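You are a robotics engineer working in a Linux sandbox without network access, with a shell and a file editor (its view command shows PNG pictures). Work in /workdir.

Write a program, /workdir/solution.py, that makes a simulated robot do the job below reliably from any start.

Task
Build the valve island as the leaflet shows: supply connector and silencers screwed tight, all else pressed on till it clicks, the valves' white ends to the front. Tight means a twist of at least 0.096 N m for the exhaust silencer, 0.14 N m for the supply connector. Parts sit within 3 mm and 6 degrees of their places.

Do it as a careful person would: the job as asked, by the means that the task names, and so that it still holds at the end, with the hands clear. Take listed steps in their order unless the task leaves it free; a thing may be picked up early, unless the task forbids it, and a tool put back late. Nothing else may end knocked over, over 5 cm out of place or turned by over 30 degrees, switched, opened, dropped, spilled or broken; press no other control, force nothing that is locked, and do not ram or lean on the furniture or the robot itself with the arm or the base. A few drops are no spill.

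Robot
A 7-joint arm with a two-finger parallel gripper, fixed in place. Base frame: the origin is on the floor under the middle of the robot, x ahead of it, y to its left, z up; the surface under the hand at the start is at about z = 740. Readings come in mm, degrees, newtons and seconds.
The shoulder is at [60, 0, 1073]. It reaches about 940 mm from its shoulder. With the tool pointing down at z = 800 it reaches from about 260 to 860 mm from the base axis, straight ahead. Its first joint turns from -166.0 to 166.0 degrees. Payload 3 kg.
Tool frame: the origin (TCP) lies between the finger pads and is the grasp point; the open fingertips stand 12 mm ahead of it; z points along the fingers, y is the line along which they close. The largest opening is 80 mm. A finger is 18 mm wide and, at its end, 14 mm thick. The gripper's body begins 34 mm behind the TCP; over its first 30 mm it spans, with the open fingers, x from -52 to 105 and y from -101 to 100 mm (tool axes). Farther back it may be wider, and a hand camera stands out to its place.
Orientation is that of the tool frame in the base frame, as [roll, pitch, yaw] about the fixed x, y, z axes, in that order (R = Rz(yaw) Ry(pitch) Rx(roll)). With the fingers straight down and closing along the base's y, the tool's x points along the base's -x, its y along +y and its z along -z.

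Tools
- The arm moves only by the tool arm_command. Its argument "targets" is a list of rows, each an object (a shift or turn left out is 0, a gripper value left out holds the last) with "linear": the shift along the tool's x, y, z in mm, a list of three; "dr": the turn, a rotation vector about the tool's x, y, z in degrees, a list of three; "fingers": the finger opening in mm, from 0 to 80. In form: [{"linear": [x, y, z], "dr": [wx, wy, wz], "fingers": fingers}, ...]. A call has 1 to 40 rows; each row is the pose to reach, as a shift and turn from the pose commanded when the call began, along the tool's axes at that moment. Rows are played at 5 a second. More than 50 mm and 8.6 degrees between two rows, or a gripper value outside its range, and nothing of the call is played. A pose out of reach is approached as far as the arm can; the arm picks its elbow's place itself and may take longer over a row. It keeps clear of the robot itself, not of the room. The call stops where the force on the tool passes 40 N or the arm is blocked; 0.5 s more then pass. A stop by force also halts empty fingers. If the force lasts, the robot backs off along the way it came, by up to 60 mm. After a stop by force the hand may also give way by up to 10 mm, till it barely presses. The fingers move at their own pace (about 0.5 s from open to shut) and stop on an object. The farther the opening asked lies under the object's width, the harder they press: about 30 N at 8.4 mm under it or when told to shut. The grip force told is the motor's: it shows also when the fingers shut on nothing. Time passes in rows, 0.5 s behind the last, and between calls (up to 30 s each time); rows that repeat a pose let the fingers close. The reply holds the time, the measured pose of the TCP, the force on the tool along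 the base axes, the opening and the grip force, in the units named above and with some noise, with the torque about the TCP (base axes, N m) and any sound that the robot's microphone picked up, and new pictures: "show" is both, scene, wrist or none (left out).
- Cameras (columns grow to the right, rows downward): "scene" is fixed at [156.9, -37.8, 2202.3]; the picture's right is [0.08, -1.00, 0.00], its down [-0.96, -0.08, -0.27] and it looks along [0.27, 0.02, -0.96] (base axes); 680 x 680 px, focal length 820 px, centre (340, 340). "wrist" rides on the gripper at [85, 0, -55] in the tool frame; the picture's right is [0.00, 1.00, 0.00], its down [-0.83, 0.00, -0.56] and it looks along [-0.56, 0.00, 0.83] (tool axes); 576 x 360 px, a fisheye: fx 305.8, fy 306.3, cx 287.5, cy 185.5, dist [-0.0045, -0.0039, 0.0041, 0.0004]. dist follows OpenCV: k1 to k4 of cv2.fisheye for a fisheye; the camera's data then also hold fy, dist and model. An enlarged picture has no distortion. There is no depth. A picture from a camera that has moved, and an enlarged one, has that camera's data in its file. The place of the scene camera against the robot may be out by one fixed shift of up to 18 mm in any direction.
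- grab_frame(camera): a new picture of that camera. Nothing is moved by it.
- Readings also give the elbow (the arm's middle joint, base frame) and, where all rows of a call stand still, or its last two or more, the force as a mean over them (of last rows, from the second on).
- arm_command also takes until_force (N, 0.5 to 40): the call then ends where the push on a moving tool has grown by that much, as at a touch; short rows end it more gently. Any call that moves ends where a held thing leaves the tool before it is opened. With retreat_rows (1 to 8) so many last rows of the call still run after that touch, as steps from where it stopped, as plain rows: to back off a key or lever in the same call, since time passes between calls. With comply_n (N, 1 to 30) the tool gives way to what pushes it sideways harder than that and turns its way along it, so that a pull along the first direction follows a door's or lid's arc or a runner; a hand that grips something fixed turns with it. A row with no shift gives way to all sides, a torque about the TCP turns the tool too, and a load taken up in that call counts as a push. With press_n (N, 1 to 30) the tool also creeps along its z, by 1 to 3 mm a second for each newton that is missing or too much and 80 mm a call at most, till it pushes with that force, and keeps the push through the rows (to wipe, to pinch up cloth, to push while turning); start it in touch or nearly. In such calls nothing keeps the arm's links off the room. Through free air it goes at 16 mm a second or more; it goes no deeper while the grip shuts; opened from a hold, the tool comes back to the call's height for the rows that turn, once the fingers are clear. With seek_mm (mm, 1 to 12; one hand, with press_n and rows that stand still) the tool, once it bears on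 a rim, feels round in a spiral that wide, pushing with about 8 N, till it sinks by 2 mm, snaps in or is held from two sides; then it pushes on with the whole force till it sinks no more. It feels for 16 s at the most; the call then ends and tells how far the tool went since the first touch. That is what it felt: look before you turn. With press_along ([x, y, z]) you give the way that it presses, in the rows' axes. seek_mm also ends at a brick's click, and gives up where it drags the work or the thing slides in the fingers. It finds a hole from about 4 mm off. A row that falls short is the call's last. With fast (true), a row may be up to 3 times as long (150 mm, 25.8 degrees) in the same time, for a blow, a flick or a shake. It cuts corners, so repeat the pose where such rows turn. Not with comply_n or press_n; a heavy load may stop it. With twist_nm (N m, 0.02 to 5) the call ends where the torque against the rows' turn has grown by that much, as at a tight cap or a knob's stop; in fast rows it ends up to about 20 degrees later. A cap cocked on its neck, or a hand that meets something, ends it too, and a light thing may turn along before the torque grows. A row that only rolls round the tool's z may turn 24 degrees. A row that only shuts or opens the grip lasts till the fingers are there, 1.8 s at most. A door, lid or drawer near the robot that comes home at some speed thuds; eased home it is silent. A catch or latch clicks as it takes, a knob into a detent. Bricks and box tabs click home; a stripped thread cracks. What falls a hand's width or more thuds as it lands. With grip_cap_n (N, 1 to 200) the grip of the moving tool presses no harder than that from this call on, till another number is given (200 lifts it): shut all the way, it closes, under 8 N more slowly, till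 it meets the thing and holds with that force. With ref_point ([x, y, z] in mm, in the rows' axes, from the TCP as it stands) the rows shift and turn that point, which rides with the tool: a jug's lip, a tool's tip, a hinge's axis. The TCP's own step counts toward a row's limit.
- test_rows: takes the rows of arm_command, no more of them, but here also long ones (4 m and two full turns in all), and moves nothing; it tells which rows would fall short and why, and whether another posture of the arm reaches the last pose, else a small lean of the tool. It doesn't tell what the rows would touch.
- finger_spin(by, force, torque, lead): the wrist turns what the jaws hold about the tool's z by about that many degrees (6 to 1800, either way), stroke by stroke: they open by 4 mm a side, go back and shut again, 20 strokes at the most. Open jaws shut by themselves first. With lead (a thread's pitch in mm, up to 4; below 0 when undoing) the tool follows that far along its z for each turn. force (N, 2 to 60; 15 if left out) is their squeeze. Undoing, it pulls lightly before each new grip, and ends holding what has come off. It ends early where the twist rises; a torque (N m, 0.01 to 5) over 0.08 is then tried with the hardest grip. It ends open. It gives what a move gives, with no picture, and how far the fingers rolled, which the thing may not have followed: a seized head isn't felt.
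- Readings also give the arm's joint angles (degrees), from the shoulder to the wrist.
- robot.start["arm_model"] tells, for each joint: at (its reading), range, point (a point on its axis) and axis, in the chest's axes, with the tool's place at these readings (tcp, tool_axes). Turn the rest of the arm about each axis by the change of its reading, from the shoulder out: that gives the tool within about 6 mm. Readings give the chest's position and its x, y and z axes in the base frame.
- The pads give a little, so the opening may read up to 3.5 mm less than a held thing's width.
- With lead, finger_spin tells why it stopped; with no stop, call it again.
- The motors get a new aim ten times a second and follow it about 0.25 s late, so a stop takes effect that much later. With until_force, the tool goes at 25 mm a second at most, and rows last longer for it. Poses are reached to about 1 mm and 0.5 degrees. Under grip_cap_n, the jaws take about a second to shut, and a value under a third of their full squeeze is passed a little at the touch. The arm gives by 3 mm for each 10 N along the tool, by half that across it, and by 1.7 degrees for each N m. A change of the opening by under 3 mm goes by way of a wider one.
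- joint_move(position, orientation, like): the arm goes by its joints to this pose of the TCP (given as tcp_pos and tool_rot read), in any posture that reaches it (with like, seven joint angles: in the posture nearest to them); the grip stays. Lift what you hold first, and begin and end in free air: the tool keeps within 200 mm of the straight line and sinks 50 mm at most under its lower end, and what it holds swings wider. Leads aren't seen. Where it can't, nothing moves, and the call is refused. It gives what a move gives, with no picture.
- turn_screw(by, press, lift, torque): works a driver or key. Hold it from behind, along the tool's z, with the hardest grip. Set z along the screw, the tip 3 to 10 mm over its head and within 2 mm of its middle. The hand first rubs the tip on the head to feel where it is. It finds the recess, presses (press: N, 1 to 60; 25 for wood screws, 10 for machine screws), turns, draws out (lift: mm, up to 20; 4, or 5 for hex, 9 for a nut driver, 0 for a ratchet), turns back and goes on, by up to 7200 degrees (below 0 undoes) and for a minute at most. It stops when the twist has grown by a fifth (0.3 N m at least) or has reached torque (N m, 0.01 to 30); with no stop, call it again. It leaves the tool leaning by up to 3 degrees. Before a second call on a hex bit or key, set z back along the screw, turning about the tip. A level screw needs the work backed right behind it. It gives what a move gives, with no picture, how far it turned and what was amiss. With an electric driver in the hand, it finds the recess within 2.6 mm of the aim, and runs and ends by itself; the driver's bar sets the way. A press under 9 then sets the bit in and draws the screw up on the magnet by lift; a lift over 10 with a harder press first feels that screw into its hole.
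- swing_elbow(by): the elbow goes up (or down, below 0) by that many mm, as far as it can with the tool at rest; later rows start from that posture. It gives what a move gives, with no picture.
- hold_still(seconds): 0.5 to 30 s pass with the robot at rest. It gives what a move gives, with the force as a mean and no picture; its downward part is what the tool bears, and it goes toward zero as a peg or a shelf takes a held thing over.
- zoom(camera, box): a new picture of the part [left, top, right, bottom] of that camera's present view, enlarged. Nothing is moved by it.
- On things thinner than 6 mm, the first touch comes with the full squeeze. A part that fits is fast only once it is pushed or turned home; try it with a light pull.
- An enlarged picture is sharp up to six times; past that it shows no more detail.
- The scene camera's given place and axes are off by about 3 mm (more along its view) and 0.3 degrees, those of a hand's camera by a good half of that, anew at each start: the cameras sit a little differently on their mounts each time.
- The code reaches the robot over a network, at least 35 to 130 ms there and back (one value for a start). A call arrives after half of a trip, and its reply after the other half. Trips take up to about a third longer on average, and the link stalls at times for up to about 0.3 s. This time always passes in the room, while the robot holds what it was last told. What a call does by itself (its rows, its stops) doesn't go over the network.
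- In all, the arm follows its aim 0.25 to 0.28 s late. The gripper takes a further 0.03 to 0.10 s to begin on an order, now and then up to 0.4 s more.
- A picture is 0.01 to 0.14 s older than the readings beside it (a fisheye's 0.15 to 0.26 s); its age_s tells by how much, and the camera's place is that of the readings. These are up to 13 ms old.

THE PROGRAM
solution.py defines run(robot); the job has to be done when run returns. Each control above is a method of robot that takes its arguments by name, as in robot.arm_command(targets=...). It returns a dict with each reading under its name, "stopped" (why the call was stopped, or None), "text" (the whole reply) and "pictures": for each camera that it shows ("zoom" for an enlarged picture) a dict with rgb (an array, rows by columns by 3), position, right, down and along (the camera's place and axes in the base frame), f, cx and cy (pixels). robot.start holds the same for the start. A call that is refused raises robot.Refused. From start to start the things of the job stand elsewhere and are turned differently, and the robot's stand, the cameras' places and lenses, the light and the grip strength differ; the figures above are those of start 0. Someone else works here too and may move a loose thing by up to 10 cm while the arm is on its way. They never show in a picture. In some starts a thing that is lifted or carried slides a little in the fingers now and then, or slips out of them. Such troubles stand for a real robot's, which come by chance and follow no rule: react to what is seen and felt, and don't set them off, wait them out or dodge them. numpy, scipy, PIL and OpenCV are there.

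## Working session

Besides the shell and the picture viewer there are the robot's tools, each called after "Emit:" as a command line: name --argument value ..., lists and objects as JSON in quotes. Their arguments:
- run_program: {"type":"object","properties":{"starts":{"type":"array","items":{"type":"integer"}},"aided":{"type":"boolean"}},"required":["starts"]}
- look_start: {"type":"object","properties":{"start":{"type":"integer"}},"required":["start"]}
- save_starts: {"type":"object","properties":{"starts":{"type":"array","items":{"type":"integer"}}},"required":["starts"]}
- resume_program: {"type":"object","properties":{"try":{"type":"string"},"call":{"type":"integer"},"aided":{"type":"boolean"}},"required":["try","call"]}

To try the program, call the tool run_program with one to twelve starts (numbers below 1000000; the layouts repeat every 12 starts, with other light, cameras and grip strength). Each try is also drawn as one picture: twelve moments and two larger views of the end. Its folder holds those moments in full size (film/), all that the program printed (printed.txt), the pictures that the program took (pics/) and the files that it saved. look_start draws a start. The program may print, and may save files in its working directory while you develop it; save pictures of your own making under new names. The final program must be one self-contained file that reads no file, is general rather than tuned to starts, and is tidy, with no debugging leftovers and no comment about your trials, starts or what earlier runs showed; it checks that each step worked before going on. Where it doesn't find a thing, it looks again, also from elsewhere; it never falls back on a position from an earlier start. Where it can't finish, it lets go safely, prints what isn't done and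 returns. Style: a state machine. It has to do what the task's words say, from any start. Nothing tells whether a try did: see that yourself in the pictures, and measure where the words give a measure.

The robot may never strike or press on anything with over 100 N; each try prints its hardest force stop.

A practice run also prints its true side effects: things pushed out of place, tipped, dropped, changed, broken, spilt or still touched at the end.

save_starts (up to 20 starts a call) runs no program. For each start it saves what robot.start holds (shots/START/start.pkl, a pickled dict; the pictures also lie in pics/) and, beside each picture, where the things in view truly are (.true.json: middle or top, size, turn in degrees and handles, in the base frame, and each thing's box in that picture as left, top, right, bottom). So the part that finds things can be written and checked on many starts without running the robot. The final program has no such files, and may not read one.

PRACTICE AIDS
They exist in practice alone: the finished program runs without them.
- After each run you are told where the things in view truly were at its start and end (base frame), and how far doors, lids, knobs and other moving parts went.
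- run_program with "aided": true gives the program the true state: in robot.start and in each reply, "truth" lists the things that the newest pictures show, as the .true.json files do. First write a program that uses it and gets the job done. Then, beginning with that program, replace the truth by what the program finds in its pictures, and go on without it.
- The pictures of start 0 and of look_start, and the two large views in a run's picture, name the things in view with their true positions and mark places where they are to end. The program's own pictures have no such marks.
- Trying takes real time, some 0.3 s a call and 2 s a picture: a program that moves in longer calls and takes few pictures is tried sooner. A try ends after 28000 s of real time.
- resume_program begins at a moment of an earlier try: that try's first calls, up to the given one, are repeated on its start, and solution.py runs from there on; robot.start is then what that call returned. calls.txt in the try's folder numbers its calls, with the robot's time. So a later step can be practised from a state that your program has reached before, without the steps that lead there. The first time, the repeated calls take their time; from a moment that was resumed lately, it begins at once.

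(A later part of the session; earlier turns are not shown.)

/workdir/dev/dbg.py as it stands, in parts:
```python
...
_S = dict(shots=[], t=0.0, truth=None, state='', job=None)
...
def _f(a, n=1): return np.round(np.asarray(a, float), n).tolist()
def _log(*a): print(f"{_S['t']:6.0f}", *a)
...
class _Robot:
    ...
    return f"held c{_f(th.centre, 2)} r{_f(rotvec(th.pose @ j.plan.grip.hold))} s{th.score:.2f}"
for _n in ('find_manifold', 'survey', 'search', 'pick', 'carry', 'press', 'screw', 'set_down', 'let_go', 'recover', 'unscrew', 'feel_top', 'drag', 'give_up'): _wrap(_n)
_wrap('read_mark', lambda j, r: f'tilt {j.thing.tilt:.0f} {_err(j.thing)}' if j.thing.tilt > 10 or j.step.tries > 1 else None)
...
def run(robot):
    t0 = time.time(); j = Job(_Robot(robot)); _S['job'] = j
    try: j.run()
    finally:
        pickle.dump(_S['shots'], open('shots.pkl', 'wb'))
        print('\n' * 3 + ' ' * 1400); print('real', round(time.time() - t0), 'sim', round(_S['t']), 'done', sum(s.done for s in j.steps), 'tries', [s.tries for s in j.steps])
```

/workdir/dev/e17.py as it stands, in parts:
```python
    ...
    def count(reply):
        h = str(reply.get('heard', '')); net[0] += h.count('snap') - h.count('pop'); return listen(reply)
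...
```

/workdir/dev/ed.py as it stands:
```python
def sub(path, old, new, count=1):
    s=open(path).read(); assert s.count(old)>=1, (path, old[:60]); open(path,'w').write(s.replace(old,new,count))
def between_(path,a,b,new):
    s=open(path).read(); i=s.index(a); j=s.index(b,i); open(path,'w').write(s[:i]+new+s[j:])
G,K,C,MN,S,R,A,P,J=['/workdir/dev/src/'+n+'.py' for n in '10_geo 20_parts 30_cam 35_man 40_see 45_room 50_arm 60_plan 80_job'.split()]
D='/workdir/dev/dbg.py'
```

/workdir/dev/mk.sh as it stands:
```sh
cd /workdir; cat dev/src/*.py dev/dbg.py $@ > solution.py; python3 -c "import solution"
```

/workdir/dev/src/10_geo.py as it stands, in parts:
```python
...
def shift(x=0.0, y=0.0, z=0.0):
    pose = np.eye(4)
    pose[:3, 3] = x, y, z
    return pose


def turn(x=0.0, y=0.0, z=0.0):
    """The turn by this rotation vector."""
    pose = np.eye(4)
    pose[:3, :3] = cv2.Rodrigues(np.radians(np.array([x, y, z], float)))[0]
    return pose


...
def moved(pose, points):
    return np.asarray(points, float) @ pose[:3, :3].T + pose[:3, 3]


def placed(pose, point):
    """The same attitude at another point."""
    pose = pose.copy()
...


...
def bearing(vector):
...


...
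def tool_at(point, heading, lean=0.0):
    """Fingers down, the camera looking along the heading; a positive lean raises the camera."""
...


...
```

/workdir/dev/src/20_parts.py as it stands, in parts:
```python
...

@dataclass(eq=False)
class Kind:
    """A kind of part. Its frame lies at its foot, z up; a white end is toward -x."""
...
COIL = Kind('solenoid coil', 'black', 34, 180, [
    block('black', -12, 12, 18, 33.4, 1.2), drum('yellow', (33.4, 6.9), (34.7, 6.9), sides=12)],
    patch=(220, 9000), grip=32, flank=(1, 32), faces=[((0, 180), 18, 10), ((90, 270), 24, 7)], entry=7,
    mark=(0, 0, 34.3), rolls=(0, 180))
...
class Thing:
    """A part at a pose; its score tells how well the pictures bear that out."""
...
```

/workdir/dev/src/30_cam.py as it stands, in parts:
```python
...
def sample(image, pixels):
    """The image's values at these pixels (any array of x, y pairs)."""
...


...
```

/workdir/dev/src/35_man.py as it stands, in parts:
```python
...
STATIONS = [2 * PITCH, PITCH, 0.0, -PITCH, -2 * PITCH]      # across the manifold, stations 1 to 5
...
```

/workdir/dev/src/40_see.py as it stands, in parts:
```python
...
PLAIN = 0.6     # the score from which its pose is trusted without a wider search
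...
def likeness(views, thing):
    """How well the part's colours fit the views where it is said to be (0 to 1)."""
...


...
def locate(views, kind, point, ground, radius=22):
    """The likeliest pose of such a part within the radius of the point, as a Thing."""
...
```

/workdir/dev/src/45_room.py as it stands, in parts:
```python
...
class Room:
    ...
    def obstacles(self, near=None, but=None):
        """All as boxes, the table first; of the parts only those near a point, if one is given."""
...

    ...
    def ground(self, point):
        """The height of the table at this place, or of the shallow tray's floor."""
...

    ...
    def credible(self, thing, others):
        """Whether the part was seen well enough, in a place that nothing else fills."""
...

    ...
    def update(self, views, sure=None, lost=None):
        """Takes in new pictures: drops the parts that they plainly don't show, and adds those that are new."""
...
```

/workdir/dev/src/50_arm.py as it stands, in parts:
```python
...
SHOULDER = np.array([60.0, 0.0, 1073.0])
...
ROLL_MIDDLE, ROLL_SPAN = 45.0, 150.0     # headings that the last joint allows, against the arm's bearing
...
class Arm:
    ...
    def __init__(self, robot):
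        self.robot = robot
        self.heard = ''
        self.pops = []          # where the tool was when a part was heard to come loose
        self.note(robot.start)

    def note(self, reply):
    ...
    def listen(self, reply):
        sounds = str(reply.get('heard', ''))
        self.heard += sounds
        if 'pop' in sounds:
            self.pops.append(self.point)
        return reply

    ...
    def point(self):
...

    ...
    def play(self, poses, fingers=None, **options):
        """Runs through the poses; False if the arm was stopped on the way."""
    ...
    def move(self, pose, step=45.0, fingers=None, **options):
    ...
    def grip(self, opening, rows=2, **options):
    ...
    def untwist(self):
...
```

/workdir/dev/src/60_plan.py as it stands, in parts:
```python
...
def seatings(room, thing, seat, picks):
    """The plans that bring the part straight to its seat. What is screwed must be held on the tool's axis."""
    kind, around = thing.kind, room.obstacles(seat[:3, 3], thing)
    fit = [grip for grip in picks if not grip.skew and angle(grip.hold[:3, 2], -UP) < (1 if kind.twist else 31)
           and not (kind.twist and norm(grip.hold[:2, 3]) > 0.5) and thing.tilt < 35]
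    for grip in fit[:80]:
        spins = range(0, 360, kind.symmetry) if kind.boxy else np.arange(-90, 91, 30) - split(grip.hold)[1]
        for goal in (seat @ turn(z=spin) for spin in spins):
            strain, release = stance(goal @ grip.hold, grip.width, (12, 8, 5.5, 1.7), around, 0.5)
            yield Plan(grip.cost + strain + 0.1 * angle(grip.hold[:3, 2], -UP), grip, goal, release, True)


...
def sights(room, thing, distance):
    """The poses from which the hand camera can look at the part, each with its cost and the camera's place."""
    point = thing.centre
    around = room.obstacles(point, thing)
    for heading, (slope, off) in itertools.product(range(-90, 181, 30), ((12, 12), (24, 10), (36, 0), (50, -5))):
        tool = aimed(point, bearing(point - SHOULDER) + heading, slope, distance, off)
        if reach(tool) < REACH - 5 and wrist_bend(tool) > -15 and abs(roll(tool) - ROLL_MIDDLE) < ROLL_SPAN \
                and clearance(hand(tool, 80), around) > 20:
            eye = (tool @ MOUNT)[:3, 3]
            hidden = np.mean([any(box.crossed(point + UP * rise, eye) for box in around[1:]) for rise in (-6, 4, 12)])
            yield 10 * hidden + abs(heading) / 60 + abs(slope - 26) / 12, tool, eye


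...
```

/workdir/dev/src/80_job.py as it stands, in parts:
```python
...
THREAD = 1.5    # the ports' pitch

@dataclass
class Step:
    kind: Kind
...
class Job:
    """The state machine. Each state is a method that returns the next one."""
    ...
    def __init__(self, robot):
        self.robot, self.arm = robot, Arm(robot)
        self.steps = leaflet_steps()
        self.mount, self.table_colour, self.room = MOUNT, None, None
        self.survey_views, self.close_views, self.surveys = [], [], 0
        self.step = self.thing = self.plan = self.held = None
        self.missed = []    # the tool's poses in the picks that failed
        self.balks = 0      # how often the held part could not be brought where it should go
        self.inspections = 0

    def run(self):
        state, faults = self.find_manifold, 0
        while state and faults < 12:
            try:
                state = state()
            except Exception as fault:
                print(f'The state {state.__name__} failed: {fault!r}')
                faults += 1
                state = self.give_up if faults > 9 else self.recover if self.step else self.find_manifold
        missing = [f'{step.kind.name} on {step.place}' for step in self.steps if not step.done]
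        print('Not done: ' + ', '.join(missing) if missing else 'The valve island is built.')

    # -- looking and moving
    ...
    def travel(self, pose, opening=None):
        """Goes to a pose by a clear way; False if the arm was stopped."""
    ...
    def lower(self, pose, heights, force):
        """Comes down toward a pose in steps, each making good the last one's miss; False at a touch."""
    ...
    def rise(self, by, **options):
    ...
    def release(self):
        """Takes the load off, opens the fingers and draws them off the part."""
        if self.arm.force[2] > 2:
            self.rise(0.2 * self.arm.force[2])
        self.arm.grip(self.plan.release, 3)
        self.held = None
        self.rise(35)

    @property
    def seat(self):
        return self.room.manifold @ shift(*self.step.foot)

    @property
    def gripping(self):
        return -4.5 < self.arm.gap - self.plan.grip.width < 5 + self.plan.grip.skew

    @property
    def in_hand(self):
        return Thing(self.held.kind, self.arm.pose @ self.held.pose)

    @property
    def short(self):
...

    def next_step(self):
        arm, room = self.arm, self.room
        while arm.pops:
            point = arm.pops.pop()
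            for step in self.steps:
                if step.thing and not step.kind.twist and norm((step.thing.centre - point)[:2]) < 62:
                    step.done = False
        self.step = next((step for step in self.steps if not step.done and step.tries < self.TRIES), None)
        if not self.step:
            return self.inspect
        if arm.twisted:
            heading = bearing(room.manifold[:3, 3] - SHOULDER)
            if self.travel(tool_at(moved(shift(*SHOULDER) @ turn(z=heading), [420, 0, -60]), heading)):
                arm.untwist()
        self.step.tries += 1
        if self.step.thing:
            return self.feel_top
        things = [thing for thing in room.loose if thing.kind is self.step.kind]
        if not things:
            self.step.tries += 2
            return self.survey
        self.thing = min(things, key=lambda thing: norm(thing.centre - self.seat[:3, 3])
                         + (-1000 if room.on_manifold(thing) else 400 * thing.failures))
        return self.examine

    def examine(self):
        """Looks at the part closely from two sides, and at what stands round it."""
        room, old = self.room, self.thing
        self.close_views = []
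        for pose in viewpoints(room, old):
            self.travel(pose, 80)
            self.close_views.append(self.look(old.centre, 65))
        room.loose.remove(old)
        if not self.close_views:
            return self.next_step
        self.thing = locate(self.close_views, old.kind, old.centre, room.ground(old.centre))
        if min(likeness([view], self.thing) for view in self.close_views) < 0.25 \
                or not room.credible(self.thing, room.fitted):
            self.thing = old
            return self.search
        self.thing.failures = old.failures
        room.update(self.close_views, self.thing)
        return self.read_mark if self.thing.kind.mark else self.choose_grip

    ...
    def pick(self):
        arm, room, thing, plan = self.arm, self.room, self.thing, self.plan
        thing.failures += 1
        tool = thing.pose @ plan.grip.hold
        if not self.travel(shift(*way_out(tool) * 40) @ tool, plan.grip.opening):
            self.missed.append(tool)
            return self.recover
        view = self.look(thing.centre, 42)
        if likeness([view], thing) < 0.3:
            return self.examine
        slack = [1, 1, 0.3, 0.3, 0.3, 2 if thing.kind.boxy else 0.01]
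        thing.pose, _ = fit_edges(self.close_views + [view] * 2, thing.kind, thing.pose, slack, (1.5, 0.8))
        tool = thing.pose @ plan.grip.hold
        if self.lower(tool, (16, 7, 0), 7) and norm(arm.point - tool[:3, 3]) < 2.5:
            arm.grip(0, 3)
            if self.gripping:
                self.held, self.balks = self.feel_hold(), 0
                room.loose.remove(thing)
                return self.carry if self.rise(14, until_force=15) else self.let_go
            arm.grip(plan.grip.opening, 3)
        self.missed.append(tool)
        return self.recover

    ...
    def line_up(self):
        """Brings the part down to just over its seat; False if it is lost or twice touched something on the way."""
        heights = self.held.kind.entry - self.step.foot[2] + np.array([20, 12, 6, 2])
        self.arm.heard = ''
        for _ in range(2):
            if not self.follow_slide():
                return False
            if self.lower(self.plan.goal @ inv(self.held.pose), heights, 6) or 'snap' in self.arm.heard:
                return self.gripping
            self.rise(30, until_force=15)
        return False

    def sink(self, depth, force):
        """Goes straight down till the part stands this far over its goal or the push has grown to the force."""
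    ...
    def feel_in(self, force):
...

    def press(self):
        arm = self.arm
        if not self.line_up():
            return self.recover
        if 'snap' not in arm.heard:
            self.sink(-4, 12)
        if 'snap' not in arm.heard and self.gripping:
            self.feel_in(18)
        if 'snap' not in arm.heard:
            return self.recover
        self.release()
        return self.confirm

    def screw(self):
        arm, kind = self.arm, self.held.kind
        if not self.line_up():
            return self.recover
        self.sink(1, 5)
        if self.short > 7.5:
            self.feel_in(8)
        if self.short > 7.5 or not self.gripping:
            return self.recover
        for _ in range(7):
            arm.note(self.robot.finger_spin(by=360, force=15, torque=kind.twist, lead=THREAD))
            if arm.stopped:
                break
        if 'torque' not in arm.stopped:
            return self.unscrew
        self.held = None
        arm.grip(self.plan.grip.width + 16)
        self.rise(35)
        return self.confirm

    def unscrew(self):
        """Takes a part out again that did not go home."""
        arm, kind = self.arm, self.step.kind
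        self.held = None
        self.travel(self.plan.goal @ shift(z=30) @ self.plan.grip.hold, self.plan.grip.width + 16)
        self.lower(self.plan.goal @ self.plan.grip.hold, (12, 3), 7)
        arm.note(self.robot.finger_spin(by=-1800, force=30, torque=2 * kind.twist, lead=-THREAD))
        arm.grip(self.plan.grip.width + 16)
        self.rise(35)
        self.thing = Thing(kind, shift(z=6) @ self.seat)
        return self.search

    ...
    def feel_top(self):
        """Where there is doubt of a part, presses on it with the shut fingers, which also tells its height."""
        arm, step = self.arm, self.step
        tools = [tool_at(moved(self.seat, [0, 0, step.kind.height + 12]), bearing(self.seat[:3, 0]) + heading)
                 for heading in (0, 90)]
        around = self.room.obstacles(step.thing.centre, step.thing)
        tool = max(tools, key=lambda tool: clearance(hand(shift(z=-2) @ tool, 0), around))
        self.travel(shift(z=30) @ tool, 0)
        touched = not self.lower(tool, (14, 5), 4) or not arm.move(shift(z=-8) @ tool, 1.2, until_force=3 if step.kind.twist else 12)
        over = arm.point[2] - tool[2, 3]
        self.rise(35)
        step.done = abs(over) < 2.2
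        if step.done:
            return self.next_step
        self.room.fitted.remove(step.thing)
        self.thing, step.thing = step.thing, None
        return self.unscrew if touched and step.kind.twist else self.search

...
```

Emit:
run_program --starts '[74,80,84,85,91]' --aided true

```text
start 74: the program ran to its end; ended at 800 s after 534 calls; force stops 0; side effects: none; picture: runs/026_start74/film.png
truly, at the start (base frame, mm): double valve middle [226.0, 767.0, 764.0], turned 168.0 degrees; single valve middle [60.0, 772.0, 756.0], turned -81.0 degrees; blanking cover middle [387.0, 633.0, 749.0], turned -35.0 degrees; single valve middle [301.0, 680.0, 761.0], turned -47.0 degrees; double valve middle [273.0, 711.0, 764.0], turned 133.0 degrees; solenoid coil middle [149.0, 704.0, 757.0], turned 133.0 degrees; hose fitting middle [572.0, 211.0, 755.0], turned 99.0 degrees; solenoid coil middle [217.0, 608.0, 757.0], turned -55.0 degrees; hose fitting middle [785.0, 339.0, 755.0], turned -100.0 degrees; solenoid coil middle [510.0, 578.0, 757.0], turned -28.0 degrees; hose fitting middle [668.0, 435.0, 755.0], turned -164.0 degrees; solenoid coil middle [414.0, 364.0, 757.0], turned 142.0 degrees; hose fitting middle [849.0, 257.0, 755.0], turned 56.0 degrees; exhaust silencer middle [672.0, 336.0, 771.0], turned -45.0 degrees; exhaust silencer middle [715.0, 294.0, 771.0], turned -45.0 degrees; supply connector middle [757.0, 251.0, 768.0], turned -45.0 degrees
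truly, at the end (base frame, mm): double valve middle [226.0, 767.0, 764.0], turned 168.0 degrees; single valve middle [60.0, 772.0, 756.0], turned -81.0 degrees; blanking cover middle [387.0, 633.0, 749.0], turned -35.0 degrees; single valve middle [301.0, 680.0, 761.0], turned -47.0 degrees; double valve middle [273.0, 711.0, 764.0], turned 133.0 degrees; solenoid coil middle [149.0, 704.0, 757.0], turned 133.0 degrees; hose fitting middle [572.0, 211.0, 755.0], turned 99.0 degrees; solenoid coil middle [217.0, 608.0, 757.0], turned -55.0 degrees; hose fitting middle [785.0, 339.0, 755.0], turned -100.0 degrees; solenoid coil middle [544.0, 482.0, 787.0], turned -45.0 degrees; hose fitting middle [668.0, 435.0, 755.0], turned -164.0 degrees; solenoid coil middle [568.0, 459.0, 787.0], turned 135.0 degrees; hose fitting middle [849.0, 257.0, 755.0], turned 56.0 degrees; exhaust silencer middle [672.0, 336.0, 771.0], turned -45.0 degrees; exhaust silencer middle [715.0, 294.0, 771.0], turned -45.0 degrees; supply connector middle [757.0, 251.0, 768.0], turned -45.0 degrees
11 popsnap popsnap 2 F - - 17.2 19.2 |  net 2
   160 VAR 12 - popsnap 2 G - - 17.2 19.0 |  net 2
   160 VAR 13 - popsnap 2 E - - 17.2 19.5 |  net 2
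   160 VAR 14 - popsnap 2 J - - 16.9 19.3 |  net 2
   160 VAR 15 - popsnap 2 C - - 17.2 19.1 |  net 2
   160 VAR 16 - popsnap 2 G - - 17.3 19.3 |  net 2
   160 VAR 17 pop snap 2 J - - 17.1 18.6 |  net 2
   160 VAR 18 - popsnap 2 F - - 17.1 19.2 |  net 2
   160 VAR 19 - popsnap 2 H pop - 17.3 18.8 | P4 snap net 2
   160 VAR 20 - snap 3 E pop - 17.3 20.0 |  net 2
   160 VAR 21 - popsnap 2 A - - 17.2 20.1 |  net 2
   160 VAR 22 - popsnap 2 C - - 17.3 19.6 |  net 2
   160 VAR 23 - popsnap 2 I - - 17.2 20.1 |  net 2
   160 VAR 24 - popsnap 2 A - - 17.3 19.8 |  net 2
   160 VAR 25 - popsnap 2 E - - 17.1 20.3 |  net 2
   160 VAR 26 - popsnap 2 C - - 17.2 18.9 |  net 2
   160 VAR 27 - popsnap 2 G snap,pop - 16.8 18.5 |  net 2
   160 VAR 28 snap popsnap 3 J pop - 17.2 18.5 |  net 2
   160 VAR 29 - popsnap 2 I - - 17.1 20.0 |  net 2
   160 VAR 30 pop snap 2 F - - 17.3 18.5 |  net 2
   160 VAR 31 - popsnap 2 H pop - 17.0 18.8 | P4 snap net 2



                                                                                                                                                                                                                                                                                                                                                                                                                                                                                                                                                                                                                                                                                                                                                                                                                                                                                                                                                                                                                                                                                                                                                                                                                                                                                                                                                                                                                                                        end

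start 80: the program ran to its end; ended at 1101 s after 638 calls; force stops 0; side effects: none; picture: runs/026_start80/film.png
truly, at the start (base frame, mm): double valve middle [196.0, 545.0, 764.0], turned -77.0 degrees; single valve middle [194.0, 592.0, 763.0], turned -10.0 degrees; blanking cover middle [628.0, 441.0, 749.0], turned -175.0 degrees; single valve middle [231.0, 438.0, 761.0], turned 41.0 degrees; double valve middle [205.0, 504.0, 764.0], turned 103.0 degrees; solenoid coil middle [63.0, 577.0, 757.0], turned 105.0 degrees; hose fitting middle [672.0, 106.0, 755.0], turned -119.0 degrees; solenoid coil middle [166.0, 678.0, 757.0], turned -170.0 degrees; hose fitting middle [719.0, 104.0, 755.0], turned -80.0 degrees; solenoid coil middle [528.0, 563.0, 757.0], turned -120.0 degrees; hose fitting middle [461.0, 128.0, 755.0], turned 45.0 degrees; solenoid coil middle [395.0, 330.0, 757.0], turned 28.0 degrees; hose fitting middle [565.0, 203.0, 755.0], turned 7.0 degrees; exhaust silencer middle [716.0, 325.0, 771.0], turned -44.0 degrees; exhaust silencer middle [760.0, 283.0, 771.0], turned -44.0 degrees; supply connector middle [803.0, 242.0, 768.0], turned -44.0 degrees
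truly, at the end (base frame, mm): double valve middle [196.0, 545.0, 764.0], turned -77.0 degrees; single valve middle [194.0, 592.0, 763.0], turned -10.0 degrees; blanking cover middle [628.0, 441.0, 749.0], turned -175.0 degrees; single valve middle [231.0, 438.0, 761.0], turned 41.0 degrees; double valve middle [205.0, 504.0, 764.0], turned 103.0 degrees; solenoid coil middle [63.0, 577.0, 757.0], turned 105.0 degrees; solenoid coil middle [166.0, 678.0, 757.0], turned -170.0 degrees; solenoid coil middle [544.0, 412.0, 787.0], turned 135.0 degrees; hose fitting middle [461.0, 128.0, 755.0], turned 45.0 degrees; solenoid coil middle [568.0, 388.0, 787.0], turned -45.0 degrees; hose fitting middle [565.0, 203.0, 755.0], turned 7.0 degrees; leaflet middle [707.0, 583.0, 873.0], turned -49.0 degrees; fittings tray middle [742.0, 264.0, 749.0], turned -44.0 degrees; valve tray middle [237.0, 511.0, 744.0], turned -77.0 degrees
 | P4 snap net 2
   176 VAR 14 - popsnap 2 E pop - 17.2 19.4 | P4 snap net 2
   176 VAR 15 - popsnap 2 G pop - 17.0 18.9 | P4 snap net 2
   176 VAR 16 - popsnap 2 G pop - 17.4 18.7 | P4 snap net 2
   176 VAR 17 - popsnap 2 C pop - 17.3 20.2 | P4 snap net 2
   176 VAR 18 - popsnap 2 A pop - 17.3 19.3 | P4 snap net 2
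   176 VAR 19 - popsnap 2 H pop - 17.2 18.8 | P4 snap net 2
   176 VAR 20 - popsnap 2 J pop pop 16.9 18.5 | P4 snap | P5 snap net 2
   176 VAR 21 - - 2 E - - 0.1 19.9 |  net 2
   176 VAR 22 - popsnap 2 I pop - 17.2 19.8 | P4 snap net 2
   176 VAR 23 - popsnap 2 F pop - 17.3 18.7 | P4 snap net 2
   176 VAR 24 - popsnap 2 J pop - 16.9 19.2 | P4 snap net 2
   176 VAR 25 - popsnap 2 G pop - 17.1 19.0 | P4 snap net 2
   176 VAR 26 - popsnap 2 E pop - 17.3 19.3 | P4 snap net 2
   176 VAR 27 - popsnap 2 F pop - 17.3 18.4 | P4 snap net 2
   176 VAR 28 - popsnap 2 H pop - 17.5 18.6 | P4 snap net 2
   176 VAR 29 - popsnap 2 C pop - 17.5 20.4 | P4 snap net 2
   176 VAR 30 - popsnap 2 I pop - 17.0 19.6 | P4 snap net 2
   176 VAR 31 - popsnap 2 A pop - 17.3 20.2 | P4 snap net 2



                                                                                                                                                                                                                                                                                                                                                                                                                                                                                                                                                                                                                                                                                                                                                                                                                                                                                                                                                                                                                                                                                                                                                                                                                                                                                                                                                                                                                                                        end

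start 84: the program ran to its end; ended at 986 s after 600 calls; force stops 0; side effects: none; picture: runs/026_start84/film.png
truly, at the start (base frame, mm): double valve middle [569.0, 340.0, 764.0], turned -90.0 degrees; single valve middle [569.0, 382.0, 761.0], turned 90.0 degrees; blanking cover middle [635.0, 501.0, 749.0], turned -101.0 degrees; single valve middle [569.0, 256.0, 761.0], turned -90.0 degrees; double valve middle [569.0, 298.0, 764.0], turned 90.0 degrees; solenoid coil middle [790.0, 355.0, 757.0], turned -60.0 degrees; hose fitting middle [735.0, -387.0, 755.0], turned 63.0 degrees; solenoid coil middle [514.0, 96.0, 757.0], turned 28.0 degrees; hose fitting middle [706.0, -323.0, 755.0], turned -131.0 degrees; solenoid coil middle [477.0, 160.0, 757.0], turned -6.0 degrees; hose fitting middle [736.0, -262.0, 755.0], turned -33.0 degrees; solenoid coil middle [484.0, -84.0, 757.0], turned -1.0 degrees; hose fitting middle [686.0, -31.0, 755.0], turned 142.0 degrees; exhaust silencer middle [555.0, -221.0, 771.0], turned -70.0 degrees; exhaust silencer middle [576.0, -277.0, 771.0], turned -70.0 degrees; supply connector middle [611.0, -485.0, 760.0], turned -3.0 degrees
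truly, at the end (base frame, mm): double valve middle [569.0, 340.0, 764.0], turned -90.0 degrees; single valve middle [569.0, 382.0, 761.0], turned 90.0 degrees; blanking cover middle [635.0, 501.0, 749.0], turned -101.0 degrees; single valve middle [569.0, 256.0, 761.0], turned -90.0 degrees; double valve middle [569.0, 298.0, 764.0], turned 90.0 degrees; solenoid coil middle [790.0, 355.0, 757.0], turned -60.0 degrees; hose fitting middle [735.0, -387.0, 755.0], turned 63.0 degrees; solenoid coil middle [514.0, 96.0, 757.0], turned 28.0 degrees; hose fitting middle [706.0, -323.0, 755.0], turned -131.0 degrees; solenoid coil middle [626.0, -78.0, 787.0], turned -90.0 degrees; solenoid coil middle [626.0, -29.0, 785.0], turned -90.0 degrees; hose fitting middle [686.0, -31.0, 755.0], turned 142.0 degrees; exhaust silencer middle [555.0, -221.0, 771.0], turned -70.0 degrees; supply connector middle [611.0, -485.0, 760.0], turned -3.0 degrees; fittings tray middle [552.0, -286.0, 749.0], turned -70.0 degrees; leaflet middle [880.0, 3.0, 873.0], turned -86.0 degrees
2
   150 VAR 13 - popsnap 2 G pop - 17.4 19.0 | P4 snap net 2
   150 VAR 14 - popsnap 2 A pop - 17.4 20.3 | P4 snap net 2
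   150 VAR 15 - popsnap 2 J pop - 17.2 18.8 | P4 - | P5 - | P4 - | P5 - | P4 - | P5 - net 1
   150 VAR STUCK
   150 VAR 16 - pop 1 H - - 17.2 18.4 | P4 - | P5 snap net 2
   150 VAR 17 - - 2 I - - 0.0 20.1 |  net 2
   150 VAR 18 - popsnap 2 F - - 17.3 19.2 |  net 2
   150 VAR 19 - popsnap 2 A - - 17.0 20.2 |  net 2
   150 VAR 20 - popsnap 2 G - - 17.3 18.4 |  net 2
   150 VAR 21 - popsnap 2 J - - 16.9 18.9 |  net 2
   150 VAR 22 - popsnap 2 E - - 17.4 19.5 |  net 2
   150 VAR 23 - popsnap 2 C - pop 17.4 23.9 | P4 - | P5 snap net 2
   150 VAR 24 - popsnap 2 A - - 17.1 20.0 |  net 2
   150 VAR 25 - popsnap 2 I - - 17.3 20.2 |  net 2
   150 VAR 26 popsnap popsnap 2 F - - 17.1 19.5 |  net 2
   150 VAR 27 popsnap popsnap 2 G - - 17.5 18.4 |  net 2
   150 VAR 28 - popsnap 2 C - - 17.1 21.0 |  net 2
   150 VAR 29 pop snap 2 J - - 17.3 18.8 |  net 2
   150 VAR 30 - popsnap 2 H - - 17.1 18.6 |  net 2
   150 VAR 31 - popsnap 2 E - pop 17.2 19.6 | P4 - | P5 snap net 2



                                                                                                                                                                                                                                                                                                                                                                                                                                                                                                                                                                                                                                                                                                                                                                                                                                                                                                                                                                                                                                                                                                                                                                                                                                                                                                                                                                                                                                                        end

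start 85: the program ran to its end; ended at 1110 s after 619 calls; force stops 0; side effects: none; picture: runs/026_start85/film.png
truly, at the start (base frame, mm): double valve middle [608.0, 427.0, 764.0], turned -89.0 degrees; single valve middle [589.0, 484.0, 763.0], turned 148.0 degrees; blanking cover middle [457.0, 296.0, 749.0], turned 47.0 degrees; single valve middle [621.0, 310.0, 761.0], turned -98.0 degrees; double valve middle [609.0, 385.0, 764.0], turned 91.0 degrees; solenoid coil middle [715.0, 169.0, 757.0], turned 63.0 degrees; hose fitting middle [501.0, -111.0, 755.0], turned 112.0 degrees; solenoid coil middle [347.0, 58.0, 757.0], turned -118.0 degrees; hose fitting middle [498.0, 46.0, 755.0], turned -146.0 degrees; solenoid coil middle [327.0, 291.0, 757.0], turned 36.0 degrees; hose fitting middle [512.0, -176.0, 755.0], turned 109.0 degrees; solenoid coil middle [705.0, 83.0, 757.0], turned -127.0 degrees; hose fitting middle [602.0, -397.0, 755.0], turned -48.0 degrees; exhaust silencer middle [598.0, -120.0, 767.0], turned 142.0 degrees; exhaust silencer middle [613.0, -248.0, 771.0], turned -90.0 degrees; supply connector middle [613.0, -308.0, 768.0], turned -90.0 degrees
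truly, at the end (base frame, mm): double valve middle [608.0, 427.0, 764.0], turned -89.0 degrees; single valve middle [589.0, 484.0, 763.0], turned 148.0 degrees; blanking cover middle [457.0, 296.0, 749.0], turned 47.0 degrees; single valve middle [621.0, 310.0, 761.0], turned -98.0 degrees; double valve middle [609.0, 385.0, 764.0], turned 91.0 degrees; solenoid coil middle [626.0, -28.0, 787.0], turned 90.0 degrees; hose fitting middle [501.0, -111.0, 755.0], turned 112.0 degrees; solenoid coil middle [347.0, 58.0, 757.0], turned -118.0 degrees; hose fitting middle [498.0, 46.0, 755.0], turned -146.0 degrees; solenoid coil middle [327.0, 291.0, 757.0], turned 36.0 degrees; hose fitting middle [512.0, -176.0, 755.0], turned 109.0 degrees; solenoid coil middle [626.0, 6.0, 787.0], turned 90.0 degrees; hose fitting middle [602.0, -397.0, 755.0], turned -48.0 degrees; exhaust silencer middle [598.0, -120.0, 767.0], turned 142.0 degrees; exhaust silencer middle [613.0, -248.0, 771.0], turned -90.0 degrees; supply connector middle [613.0, -308.0, 768.0], turned -90.0 degrees
 net 2
   154 VAR 14 - popsnap 2 J pop - 17.2 19.3 | P4 snap net 2
   154 VAR 15 - popsnap 2 H pop - 17.5 18.5 | P4 snap net 2
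   154 VAR 16 pop snap 2 G pop - 17.4 18.5 | P4 snap net 2
   154 VAR 17 pop snap 2 J pop pop 17.4 19.1 | P4 snap | P5 snap net 2
   154 VAR 18 popsnap popsnap 2 H pop - 17.7 19.2 | P4 snap net 2
   154 VAR 19 - popsnap 2 E pop - 17.5 19.9 | P4 snap net 2
   154 VAR 20 - popsnap 2 I pop - 17.2 19.7 | P4 snap net 2
   154 VAR 21 - popsnap 2 F pop - 17.3 18.8 | P4 snap net 2
   154 VAR 22 - popsnap 2 C pop - 17.4 21.1 | P4 snap net 2
   154 VAR 23 - popsnap 2 A pop - 17.4 20.0 | P4 snap net 2
   154 VAR 24 - popsnap 2 I pop - 17.7 19.5 | P4 snap net 2
   154 VAR 25 - popsnap 2 G - - 17.9 18.5 |  net 2
   154 VAR 26 - popsnap 2 E pop - 17.5 19.4 | P4 snap net 2
   154 VAR 27 - popsnap 2 A pop - 17.3 19.4 | P4 snap net 2
   154 VAR 28 - popsnap 2 C pop - 17.2 19.3 | P4 snap net 2
   154 VAR 29 pop snap 2 J pop - 17.2 19.1 | P4 snap net 2
   154 VAR 30 - popsnap 2 H pop - 17.5 19.5 | P4 snap net 2
   154 VAR 31 - popsnap 2 F pop - 17.6 19.0 | P4 snap net 2



                                                                                                                                                                                                                                                                                                                                                                                                                                                                                                                                                                                                                                                                                                                                                                                                                                                                                                                                                                                                                                                                                                                                                                                                                                                                                                                                                                                                                                                        end

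start 91: the program ran to its end; ended at 1110 s after 628 calls; force stops 0; side effects: none; picture: runs/026_start91/film.png
truly, at the start (base frame, mm): double valve middle [237.0, 685.0, 764.0], turned -48.0 degrees; single valve middle [209.0, 717.0, 761.0], turned 132.0 degrees; blanking cover middle [334.0, 673.0, 754.0], turned -162.0 degrees; single valve middle [402.0, 400.0, 756.0], turned -31.0 degrees; double valve middle [265.0, 654.0, 764.0], turned 132.0 degrees; solenoid coil middle [330.0, 827.0, 757.0], turned 69.0 degrees; hose fitting middle [825.0, 78.0, 755.0], turned 19.0 degrees; solenoid coil middle [171.0, 489.0, 757.0], turned -134.0 degrees; hose fitting middle [437.0, 440.0, 755.0], turned 51.0 degrees; solenoid coil middle [482.0, 643.0, 757.0], turned 107.0 degrees; hose fitting middle [790.0, 258.0, 755.0], turned -174.0 degrees; solenoid coil middle [242.0, 488.0, 757.0], turned 150.0 degrees; hose fitting middle [682.0, 448.0, 755.0], turned 163.0 degrees; exhaust silencer middle [658.0, 262.0, 771.0], turned -47.0 degrees; exhaust silencer middle [699.0, 218.0, 771.0], turned -47.0 degrees; supply connector middle [787.0, 55.0, 752.0], turned -176.0 degrees
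truly, at the end (base frame, mm): double valve middle [237.0, 685.0, 764.0], turned -48.0 degrees; single valve middle [209.0, 717.0, 761.0], turned 132.0 degrees; blanking cover middle [334.0, 673.0, 754.0], turned -162.0 degrees; single valve middle [402.0, 400.0, 756.0], turned -31.0 degrees; double valve middle [265.0, 654.0, 764.0], turned 132.0 degrees; solenoid coil middle [330.0, 827.0, 757.0], turned 69.0 degrees; hose fitting middle [825.0, 78.0, 755.0], turned 19.0 degrees; solenoid coil middle [171.0, 489.0, 757.0], turned -134.0 degrees; hose fitting middle [437.0, 440.0, 755.0], turned 51.0 degrees; solenoid coil middle [580.0, 447.0, 787.0], turned 135.0 degrees; hose fitting middle [790.0, 258.0, 755.0], turned -174.0 degrees; solenoid coil middle [604.0, 423.0, 787.0], turned 135.0 degrees; hose fitting middle [682.0, 448.0, 755.0], turned 163.0 degrees; exhaust silencer middle [658.0, 262.0, 771.0], turned -47.0 degrees; exhaust silencer middle [699.0, 218.0, 771.0], turned -47.0 degrees; supply connector middle [787.0, 55.0, 752.0], turned -176.0 degrees
 19.4 | P4 snap net 2
   147 VAR 14 - - 2 J - - 0.4 18.9 |  net 2
   147 VAR 15 popsnap popsnap 2 E pop - 17.2 19.6 | P4 snap net 2
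   147 VAR 16 - popsnap 2 I pop - 16.8 19.9 | P4 snap net 2
   147 VAR 17 - popsnap 2 F pop - 17.4 18.8 | P4 - | P5 snap net 2
   147 VAR 18 - popsnap 2 A pop - 17.4 19.4 | P4 snap net 2
   147 VAR 19 popsnap popsnap 2 E pop - 17.2 19.8 | P4 snap net 2
   147 VAR 20 popsnap popsnap 2 J pop - 17.2 18.6 | P4 snap net 2
   147 VAR 21 pop snap 2 C pop - 17.3 18.2 | P4 snap net 2
   147 VAR 22 - popsnap 2 H pop - 17.2 18.3 | P4 snap net 2
   147 VAR 23 - popsnap 2 G pop - 17.5 18.6 | P4 snap net 2
   147 VAR 24 - popsnap 2 G pop - 17.0 19.2 | P4 snap net 2
   147 VAR 25 - popsnap 2 C pop - 17.2 19.3 | P4 snap net 2
   147 VAR 26 pop snap 2 F pop - 17.0 18.5 | P4 snap net 2
   147 VAR 27 - popsnap 2 H pop - 17.5 19.1 | P4 snap net 2
   147 VAR 28 - popsnap 2 E pop - 17.1 19.3 | P4 snap net 2
   147 VAR 29 - popsnap 2 J pop - 17.1 18.6 | P4 snap net 2
   147 VAR 30 - popsnap 2 A pop - 17.4 20.2 | P4 snap net 2
   147 VAR 31 - - 2 I - - 0.0 19.8 |  net 2



                                                                                                                                                                                                                                                                                                                                                                                                                                                                                                                                                                                                                                                                                                                                                                                                                                                                                                                                                                                                                                                                                                                                                                                                                                                                                                                                                                                                                                                        end
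```

```bash
cd /workdir; awk '{d=$2-p; p=$2; printf "%.1f%s ", d, ($4=="zoom"?"z":"")}' runs/024_start84/calls.txt | tr ' ' '\n' | tail -75 | tr '\n' ' '; echo; echo; grep "VAR [0-9]" runs/025_start80/printed.txt | tail -4 | cut -c8-100;  awk '{d=$2-p; p=$2; printf "%.1f%s ", d, ($4=="zoom"?"z":"")}' runs/025_start80/calls.txt | tr ' ' '\n' | tail -72 | tr '\n' ' '; echo; grep -h "VAR [0-9]" runs/026_start{80,85,91}/printed.txt | awk '$5 ~ /snap/ {print $7, ($8 ~ /pop/)}' | sort | uniq -c | tr '\n' ';'
```

```text
1.1 1.2 1.4 1.2 1.3 1.2 2.5 1.4 1.1 1.4 1.2 1.1 1.2 1.4 1.2 1.3 1.2 2.6 1.4 1.2 1.3 1.2 1.2 1.2 1.4 1.1 1.4 1.2 2.9 1.4 1.1 1.4 1.4 1.2 1.1 1.4 0.1z 1.2 1.2 1.1 3.0 1.4 1.2 1.3 1.2 1.2 1.2 1.3 1.2 1.4 1.2 2.4 1.4 1.1 1.4 1.2 1.2 1.1 1.4 1.2 1.3 1.2 2.7 1.4 1.1 1.4 1.4 1.2 1.1 1.4 1.2 1.3 1.2 2.6 1.4 

VAR 26 pop snap A pop - | P4/12 snap z0.0 - F2 up - net 2
VAR 27 - popsnap B pop - | P4/12 snap z0.1 - F1 up - net 2
VAR 28 - popsnap B pop - | P4/12 snap z0.1 - F3 up - net 2
VAR 29 - popsnap A pop - | P4/12 snap z0.0 - F1 up - net 2
2.1 1.4 3.2 1.4 1.2 2.6 1.4 3.2 1.5 1.2 1.4 1.2 1.4 1.2 3.0 1.0 1.6 1.4 3.2 1.5 1.2 2.8 1.4 3.2 1.5 1.3 1.4 1.1 1.5 1.1 3.0 1.3 1.2 1.4 3.1 1.4 1.2 2.7 1.4 3.2 1.5 1.3 1.2 1.1 1.4 1.2 2.9 1.0 1.2 1.6 1.4 3.2 1.4 1.2 2.5 1.4 3.2 1.5 1.2 1.2 1.2 1.4 1.3 2.8 1.0 1.6 1.4 3.2 1.3 1.2 2.9 1.4 
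     12 A 1;     12 C 1;     10 E 1;     11 F 1;      1 G 0;     11 G 1;     11 H 1;     10 I 1;     11 J 1;
```

```bash
cd /workdir; cp -r dev/src dev/src_bak3; cat > /tmp/ed1.py <<'EOF'
exec(open('/workdir/dev/ed.py').read())
sub(A, """        self.pops = []          # where the tool was when a part was heard to come loose
""", """        self.clicks = 0         # how many parts were heard to snap in, less those heard to pop out
        self.pops = []          # where the tool was at each pop
""")
sub(A, """        self.heard += sounds
        if 'pop' in sounds:
""", """        self.heard += sounds
        self.clicks += sounds.count('snap') - sounds.count('pop')
        if 'pop' in sounds:
""")
sub(J, """@dataclass
class Step:""", """@dataclass(eq=False)
class Step:""")
sub(J, """        self.balks = 0      # how often""", """        self.pushed = []    # the steps that were pressed again, each with the number of pops heard till then
        self.balks = 0      # how often""")
sub(J, """self.recover if self.step else self.find_manifold
""", """self.recover if self.steps[0].tries else self.find_manifold
""")
sub(J, """        print('Not done: ' + ', '.join(missing) if missing else 'The valve island is built.')
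""", """        missing += ['a part that came loose has not clicked again'] * (self.arm.clicks < len(self.pressed))
        print('Not done: ' + ', '.join(missing) if missing else 'The valve island is built.')
""")
sub(J, """    @property
    def gripping(self):""", """    @property
    def pressed(self):
        return [step for step in self.steps if step.thing and not step.kind.twist]

    @property
    def gripping(self):""")
between_(J, "    def next_step(self):", "        if self.step.thing:\n", '''    def suspect(self):
        """While a click is missing, the step to press again: those near the last pop first, none over three times."""
        pops = self.arm.pops
        if pops and self.arm.clicks < len(self.pressed):
            pushes = {step: self.pushed.count((step, len(pops))) for step in self.pressed}
            return min((step for step in pushes if pushes[step] < 3), default=None,
                       key=lambda step: norm((step.thing.centre - pops[-1])[:2]) + 45 * pushes[step])
        return None

    def next_step(self):
        arm, room = self.arm, self.room
        if arm.twisted:
            heading = bearing(room.manifold[:3, 3] - SHOULDER)
            if self.travel(tool_at(moved(shift(*SHOULDER) @ turn(z=heading), [420, 0, -60]), heading)):
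                arm.untwist()
        self.step = self.suspect()
        if self.step:
            self.pushed.append((self.step, len(arm.pops)))
            return self.feel_top
        self.step = next((step for step in self.steps if not step.done and step.tries < self.TRIES), None)
        if not self.step:
            return self.inspect
        self.step.tries += 1
''')
between_(J, "        self.thing = locate(self.close_views, old.kind", "        room.update(self.close_views, self.thing)", '''        fits = []
        for radius in (22, 48):
            if not fits or fits[0].score < PLAIN:
                thing = locate(self.close_views, old.kind, old.centre, room.ground(old.centre), radius)
                if room.credible(thing, room.fitted) and min(likeness([view], thing) for view in self.close_views) > 0.25:
                    fits.append(thing)
        if not fits:
            return self.search
        self.thing = max(fits, key=lambda thing: thing.score)
        self.thing.failures = old.failures
''')
sub(J, '''    def examine(self):''', '''    def again(self):
        """Another try at the same part, if the step has one left."""
        self.step.tries += 1
        return self.examine if self.step.tries < self.TRIES else self.next_step

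    def examine(self):''')
sub(J, """        if likeness([view], thing) < 0.3:
            return self.examine
""", """        if likeness([view], thing) < 0.3:
            return self.again
""")
sub(J, """        self.step.tries += 1
        return self.examine if self.step.tries < self.TRIES else self.next_step

    # -- after""", """        return self.again

    # -- after""")
sub(J, """        self.arm.heard = ''
        for _ in range(2):""", """        clicks = self.arm.clicks
        for _ in range(2):""")
sub(J, "heights, 6) or 'snap' in self.arm.heard:", "heights, 6) or self.arm.clicks > clicks:")
between_(J, "    def press(self):", "        self.release()\n        return self.confirm", '''    def press(self):
        arm, clicks = self.arm, self.arm.clicks
        if not self.line_up():
            return self.recover
        if arm.clicks <= clicks:
            arm.heard = ''
            self.sink(-4, 12)
            if 'snap' not in arm.heard and self.gripping:
                self.feel_in(18)
            if 'snap' not in arm.heard:
                return self.recover
''')
between_(J, "        if 'torque' not in arm.stopped:\n", "    def unscrew(self):", '''        self.held = None
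        return self.tighten

    def tighten(self):
        """Takes the part low, by its hexagon, and gives it the last turn with the hardest grip."""
        arm, opening = self.arm, self.plan.grip.width + 16
        tight = 'torque' in arm.stopped
        arm.grip(opening)
        if arm.move(placed(arm.pose, moved(self.seat, [0, 0, 23])), 5, until_force=7):
            arm.note(self.robot.finger_spin(by=180, force=60, torque=1.25 * self.step.kind.twist, lead=THREAD))
            tight = tight or 'torque' in arm.stopped
            arm.grip(opening)
        self.rise(45)
        return self.confirm if tight else self.unscrew

''')
sub(J, """        arm, kind = self.arm, self.step.kind
        self.held = None
        self.travel(""", """        arm, kind = self.arm, self.step.kind
        self.travel(""")
sub(J, """        over = arm.point[2] - tool[2, 3]
""", """        if touched and not step.kind.twist and arm.point[2] < tool[2, 3] + 4:
            arm.play([arm.pose] * 6, press_n=14)
        over = arm.point[2] - tool[2, 3]
""")
sub(P, "(12, 8, 5.5, 1.7)", "(12, 8, 5.5, 3.7, 1.7)")
sub(P, """    around = room.obstacles(point, thing)
    for heading, (slope, off)""", """    around, liked = room.obstacles(point, thing), (0, 75, -60)[thing.failures % 3]
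    for heading, (slope, off)""")
sub(P, "abs(heading) / 60", "abs(heading - liked) / 60")
sub(D, "'screw', 'set_down'", "'screw', 'tighten', 'set_down'")
sub(D, "'tries', [s.tries for s in j.steps])", "'clicks', j.arm.clicks, 'tries', [s.tries for s in j.steps])")
EOF
python3 /tmp/ed1.py; sh dev/mk.sh; sed -n '/def unscrew/,/return self.search/p;/def feel_top/,/def inspect/p' dev/src/80_job.py
```

```text
    def unscrew(self):
        """Takes a part out again that did not go home."""
        arm, kind = self.arm, self.step.kind
        self.travel(self.plan.goal @ shift(z=30) @ self.plan.grip.hold, self.plan.grip.width + 16)
        self.lower(self.plan.goal @ self.plan.grip.hold, (12, 3), 7)
        arm.note(self.robot.finger_spin(by=-1800, force=30, torque=2 * kind.twist, lead=-THREAD))
        arm.grip(self.plan.grip.width + 16)
        self.rise(35)
        self.thing = Thing(kind, shift(z=6) @ self.seat)
        return self.search
    def feel_top(self):
        """Where there is doubt of a part, presses on it with the shut fingers, which also tells its height."""
        arm, step = self.arm, self.step
        tools = [tool_at(moved(self.seat, [0, 0, step.kind.height + 12]), bearing(self.seat[:3, 0]) + heading)
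                 for heading in (0, 90)]
        around = self.room.obstacles(step.thing.centre, step.thing)
        tool = max(tools, key=lambda tool: clearance(hand(shift(z=-2) @ tool, 0), around))
        self.travel(shift(z=30) @ tool, 0)
        touched = not self.lower(tool, (14, 5), 4) or not arm.move(shift(z=-8) @ tool, 1.2, until_force=3 if step.kind.twist else 12)
        if touched and not step.kind.twist and arm.point[2] < tool[2, 3] + 4:
            arm.play([arm.pose] * 6, press_n=14)
        over = arm.point[2] - tool[2, 3]
        self.rise(35)
        step.done = abs(over) < 2.2
        if step.done:
            return self.next_step
        self.room.fitted.remove(step.thing)
        self.thing, step.thing = step.thing, None
        return self.unscrew if touched and step.kind.twist else self.search

    def inspect(self):
```

```bash
cd /workdir; cat > /tmp/ed2.py <<'EOF'
exec(open('/workdir/dev/ed.py').read())
between_(J, "    def unscrew(self):", "        self.thing = Thing(kind, shift(z=6)", '''    def unscrew(self):
        """Takes a part out again that did not go home."""
        arm, kind, opening = self.arm, self.step.kind, 40
        tool = tool_at(moved(self.seat, [0, 0, kind.grip]), bearing(self.seat[:3, 3] - SHOULDER) + ROLL_MIDDLE)
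        if self.travel(shift(z=40) @ tool, opening) and self.lower(tool, (12, 2), 7):
            arm.note(self.robot.finger_spin(by=-1800, force=60, torque=3 * kind.twist, lead=-THREAD))
            if arm.gap < 28:
                arm.move(shift(z=-15) @ arm.pose, 1.2, until_force=3)
            arm.grip(opening)
        self.rise(45)
''')
sub(J, """        touched = not self.lower(tool, (14, 5), 4) or not arm.move(shift(z=-8) @ tool, 1.2, until_force=3 if step.kind.twist else 12)
""", """        push = 3 if step.kind.twist else 12
        touched = not self.lower(tool, (14, 5), 4) or not arm.move(shift(z=-8) @ tool, 1.2, until_force=push)
""")
EOF
python3 /tmp/ed2.py
cat > dev/e18.py <<'EOF'

def run(robot):
    import random
    j = Job(_Robot(robot)); _S['job'] = j; R = robot; arm = j.arm
    j.steps = j.steps[:2] + [Step(COIL, f'station {n}', (40, STATIONS[n - 1], 0)) for n in (4, 5)]
    COIL.faces = COIL.faces[:1]; Job.TRIES = 8
    random.seed(str(robot.start['tcp_pos']) + str(robot.start['wrist_force']))
    j.inspect = lambda: None
    tg = j.tighten; seen = set()
    def tighten():
        r = tg(); first = j.step not in seen; seen.add(j.step)
        return j.unscrew if first else r
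    j.tighten = tighten
    try:
        j.run()
        arm.robot = robot
        M = j.room.manifold; H = bearing(M[:3, 0])
        tops = {n: tool_at(moved(M, [40, STATIONS[n - 1], 46]), H + 90) for n in (4, 5)}
        def heard():
            h = arm.heard; arm.heard = ''; return h.replace(' ', '') or '-'
        def press(n):
            top = tops[n]
            arm.move(shift(z=25) @ top, 20, fingers=0); j.lower(top, (8,), 4); arm.move(shift(z=-12) @ top, 1.2, until_force=12)
            if arm.clicks < 2: arm.play([arm.pose] * 6, press_n=14)
            j.rise(25); return f"P{n} {heard()}"
        heard(); order = []
        V = dict(L=(36.5, 21, 0), M=(36.5, 21.2, .8), K=(32, 21.2, .8), N=(32, 22, 1.6), O=(36.5, 22, 1.6))
        for i in range(25):
            order = order or random.sample(list(V), 5); var = order.pop(); h, op, away = V[var]
            own = tool_at(moved(M, [40, -68, h]), H)
            arm.move(shift(z=40) @ own, 20, fingers=15.5); arm.move(shift(z=24) @ own, 20, fingers=19.4)
            if not j.lower(own, (18, 8, 0), 7):
                j.rise(30); j.lower(own, (20, 17, 8, 0), 7)
            arm.grip(0, 3); a = heard()
            base = arm.pose
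            arm.move(shift(z=8) @ base, 4); arm.move(shift(random.gauss(0, .3), random.gauss(0, .3), -4) @ base, 1.2, until_force=12); b = heard()
            if arm.force[2] > 2: j.rise(0.2 * arm.force[2])
            g0, n0, t0 = arm.gap, arm.clicks, None
            p = shift(*-away * M[:3, 1]) @ arm.pose
            rows = arm.rows([p] * 4)
            for r in rows[1:]: r['fingers'] = op
            arm.note(R.arm_command(targets=rows))
            g1 = arm.gap; c = heard(); F = _f(M[:3, :3].T @ arm.force); j.rise(35); d = heard(); out = []
            for n in (4, 5, 4, 5, 4, 5):
                if arm.clicks < 2: out.append(press(n))
            _log('VAR', i, a, b, n0, var, c, d, g0, g1, F[1], '|', ' | '.join(out), 'net', arm.clicks)
            if arm.clicks != 2: _log('VAR STUCK'); break
    finally:
        print('\n' * 3 + ' ' * 1400 + 'end')
EOF
sh dev/mk.sh dev/e18.py
```

```text
(no output)
```

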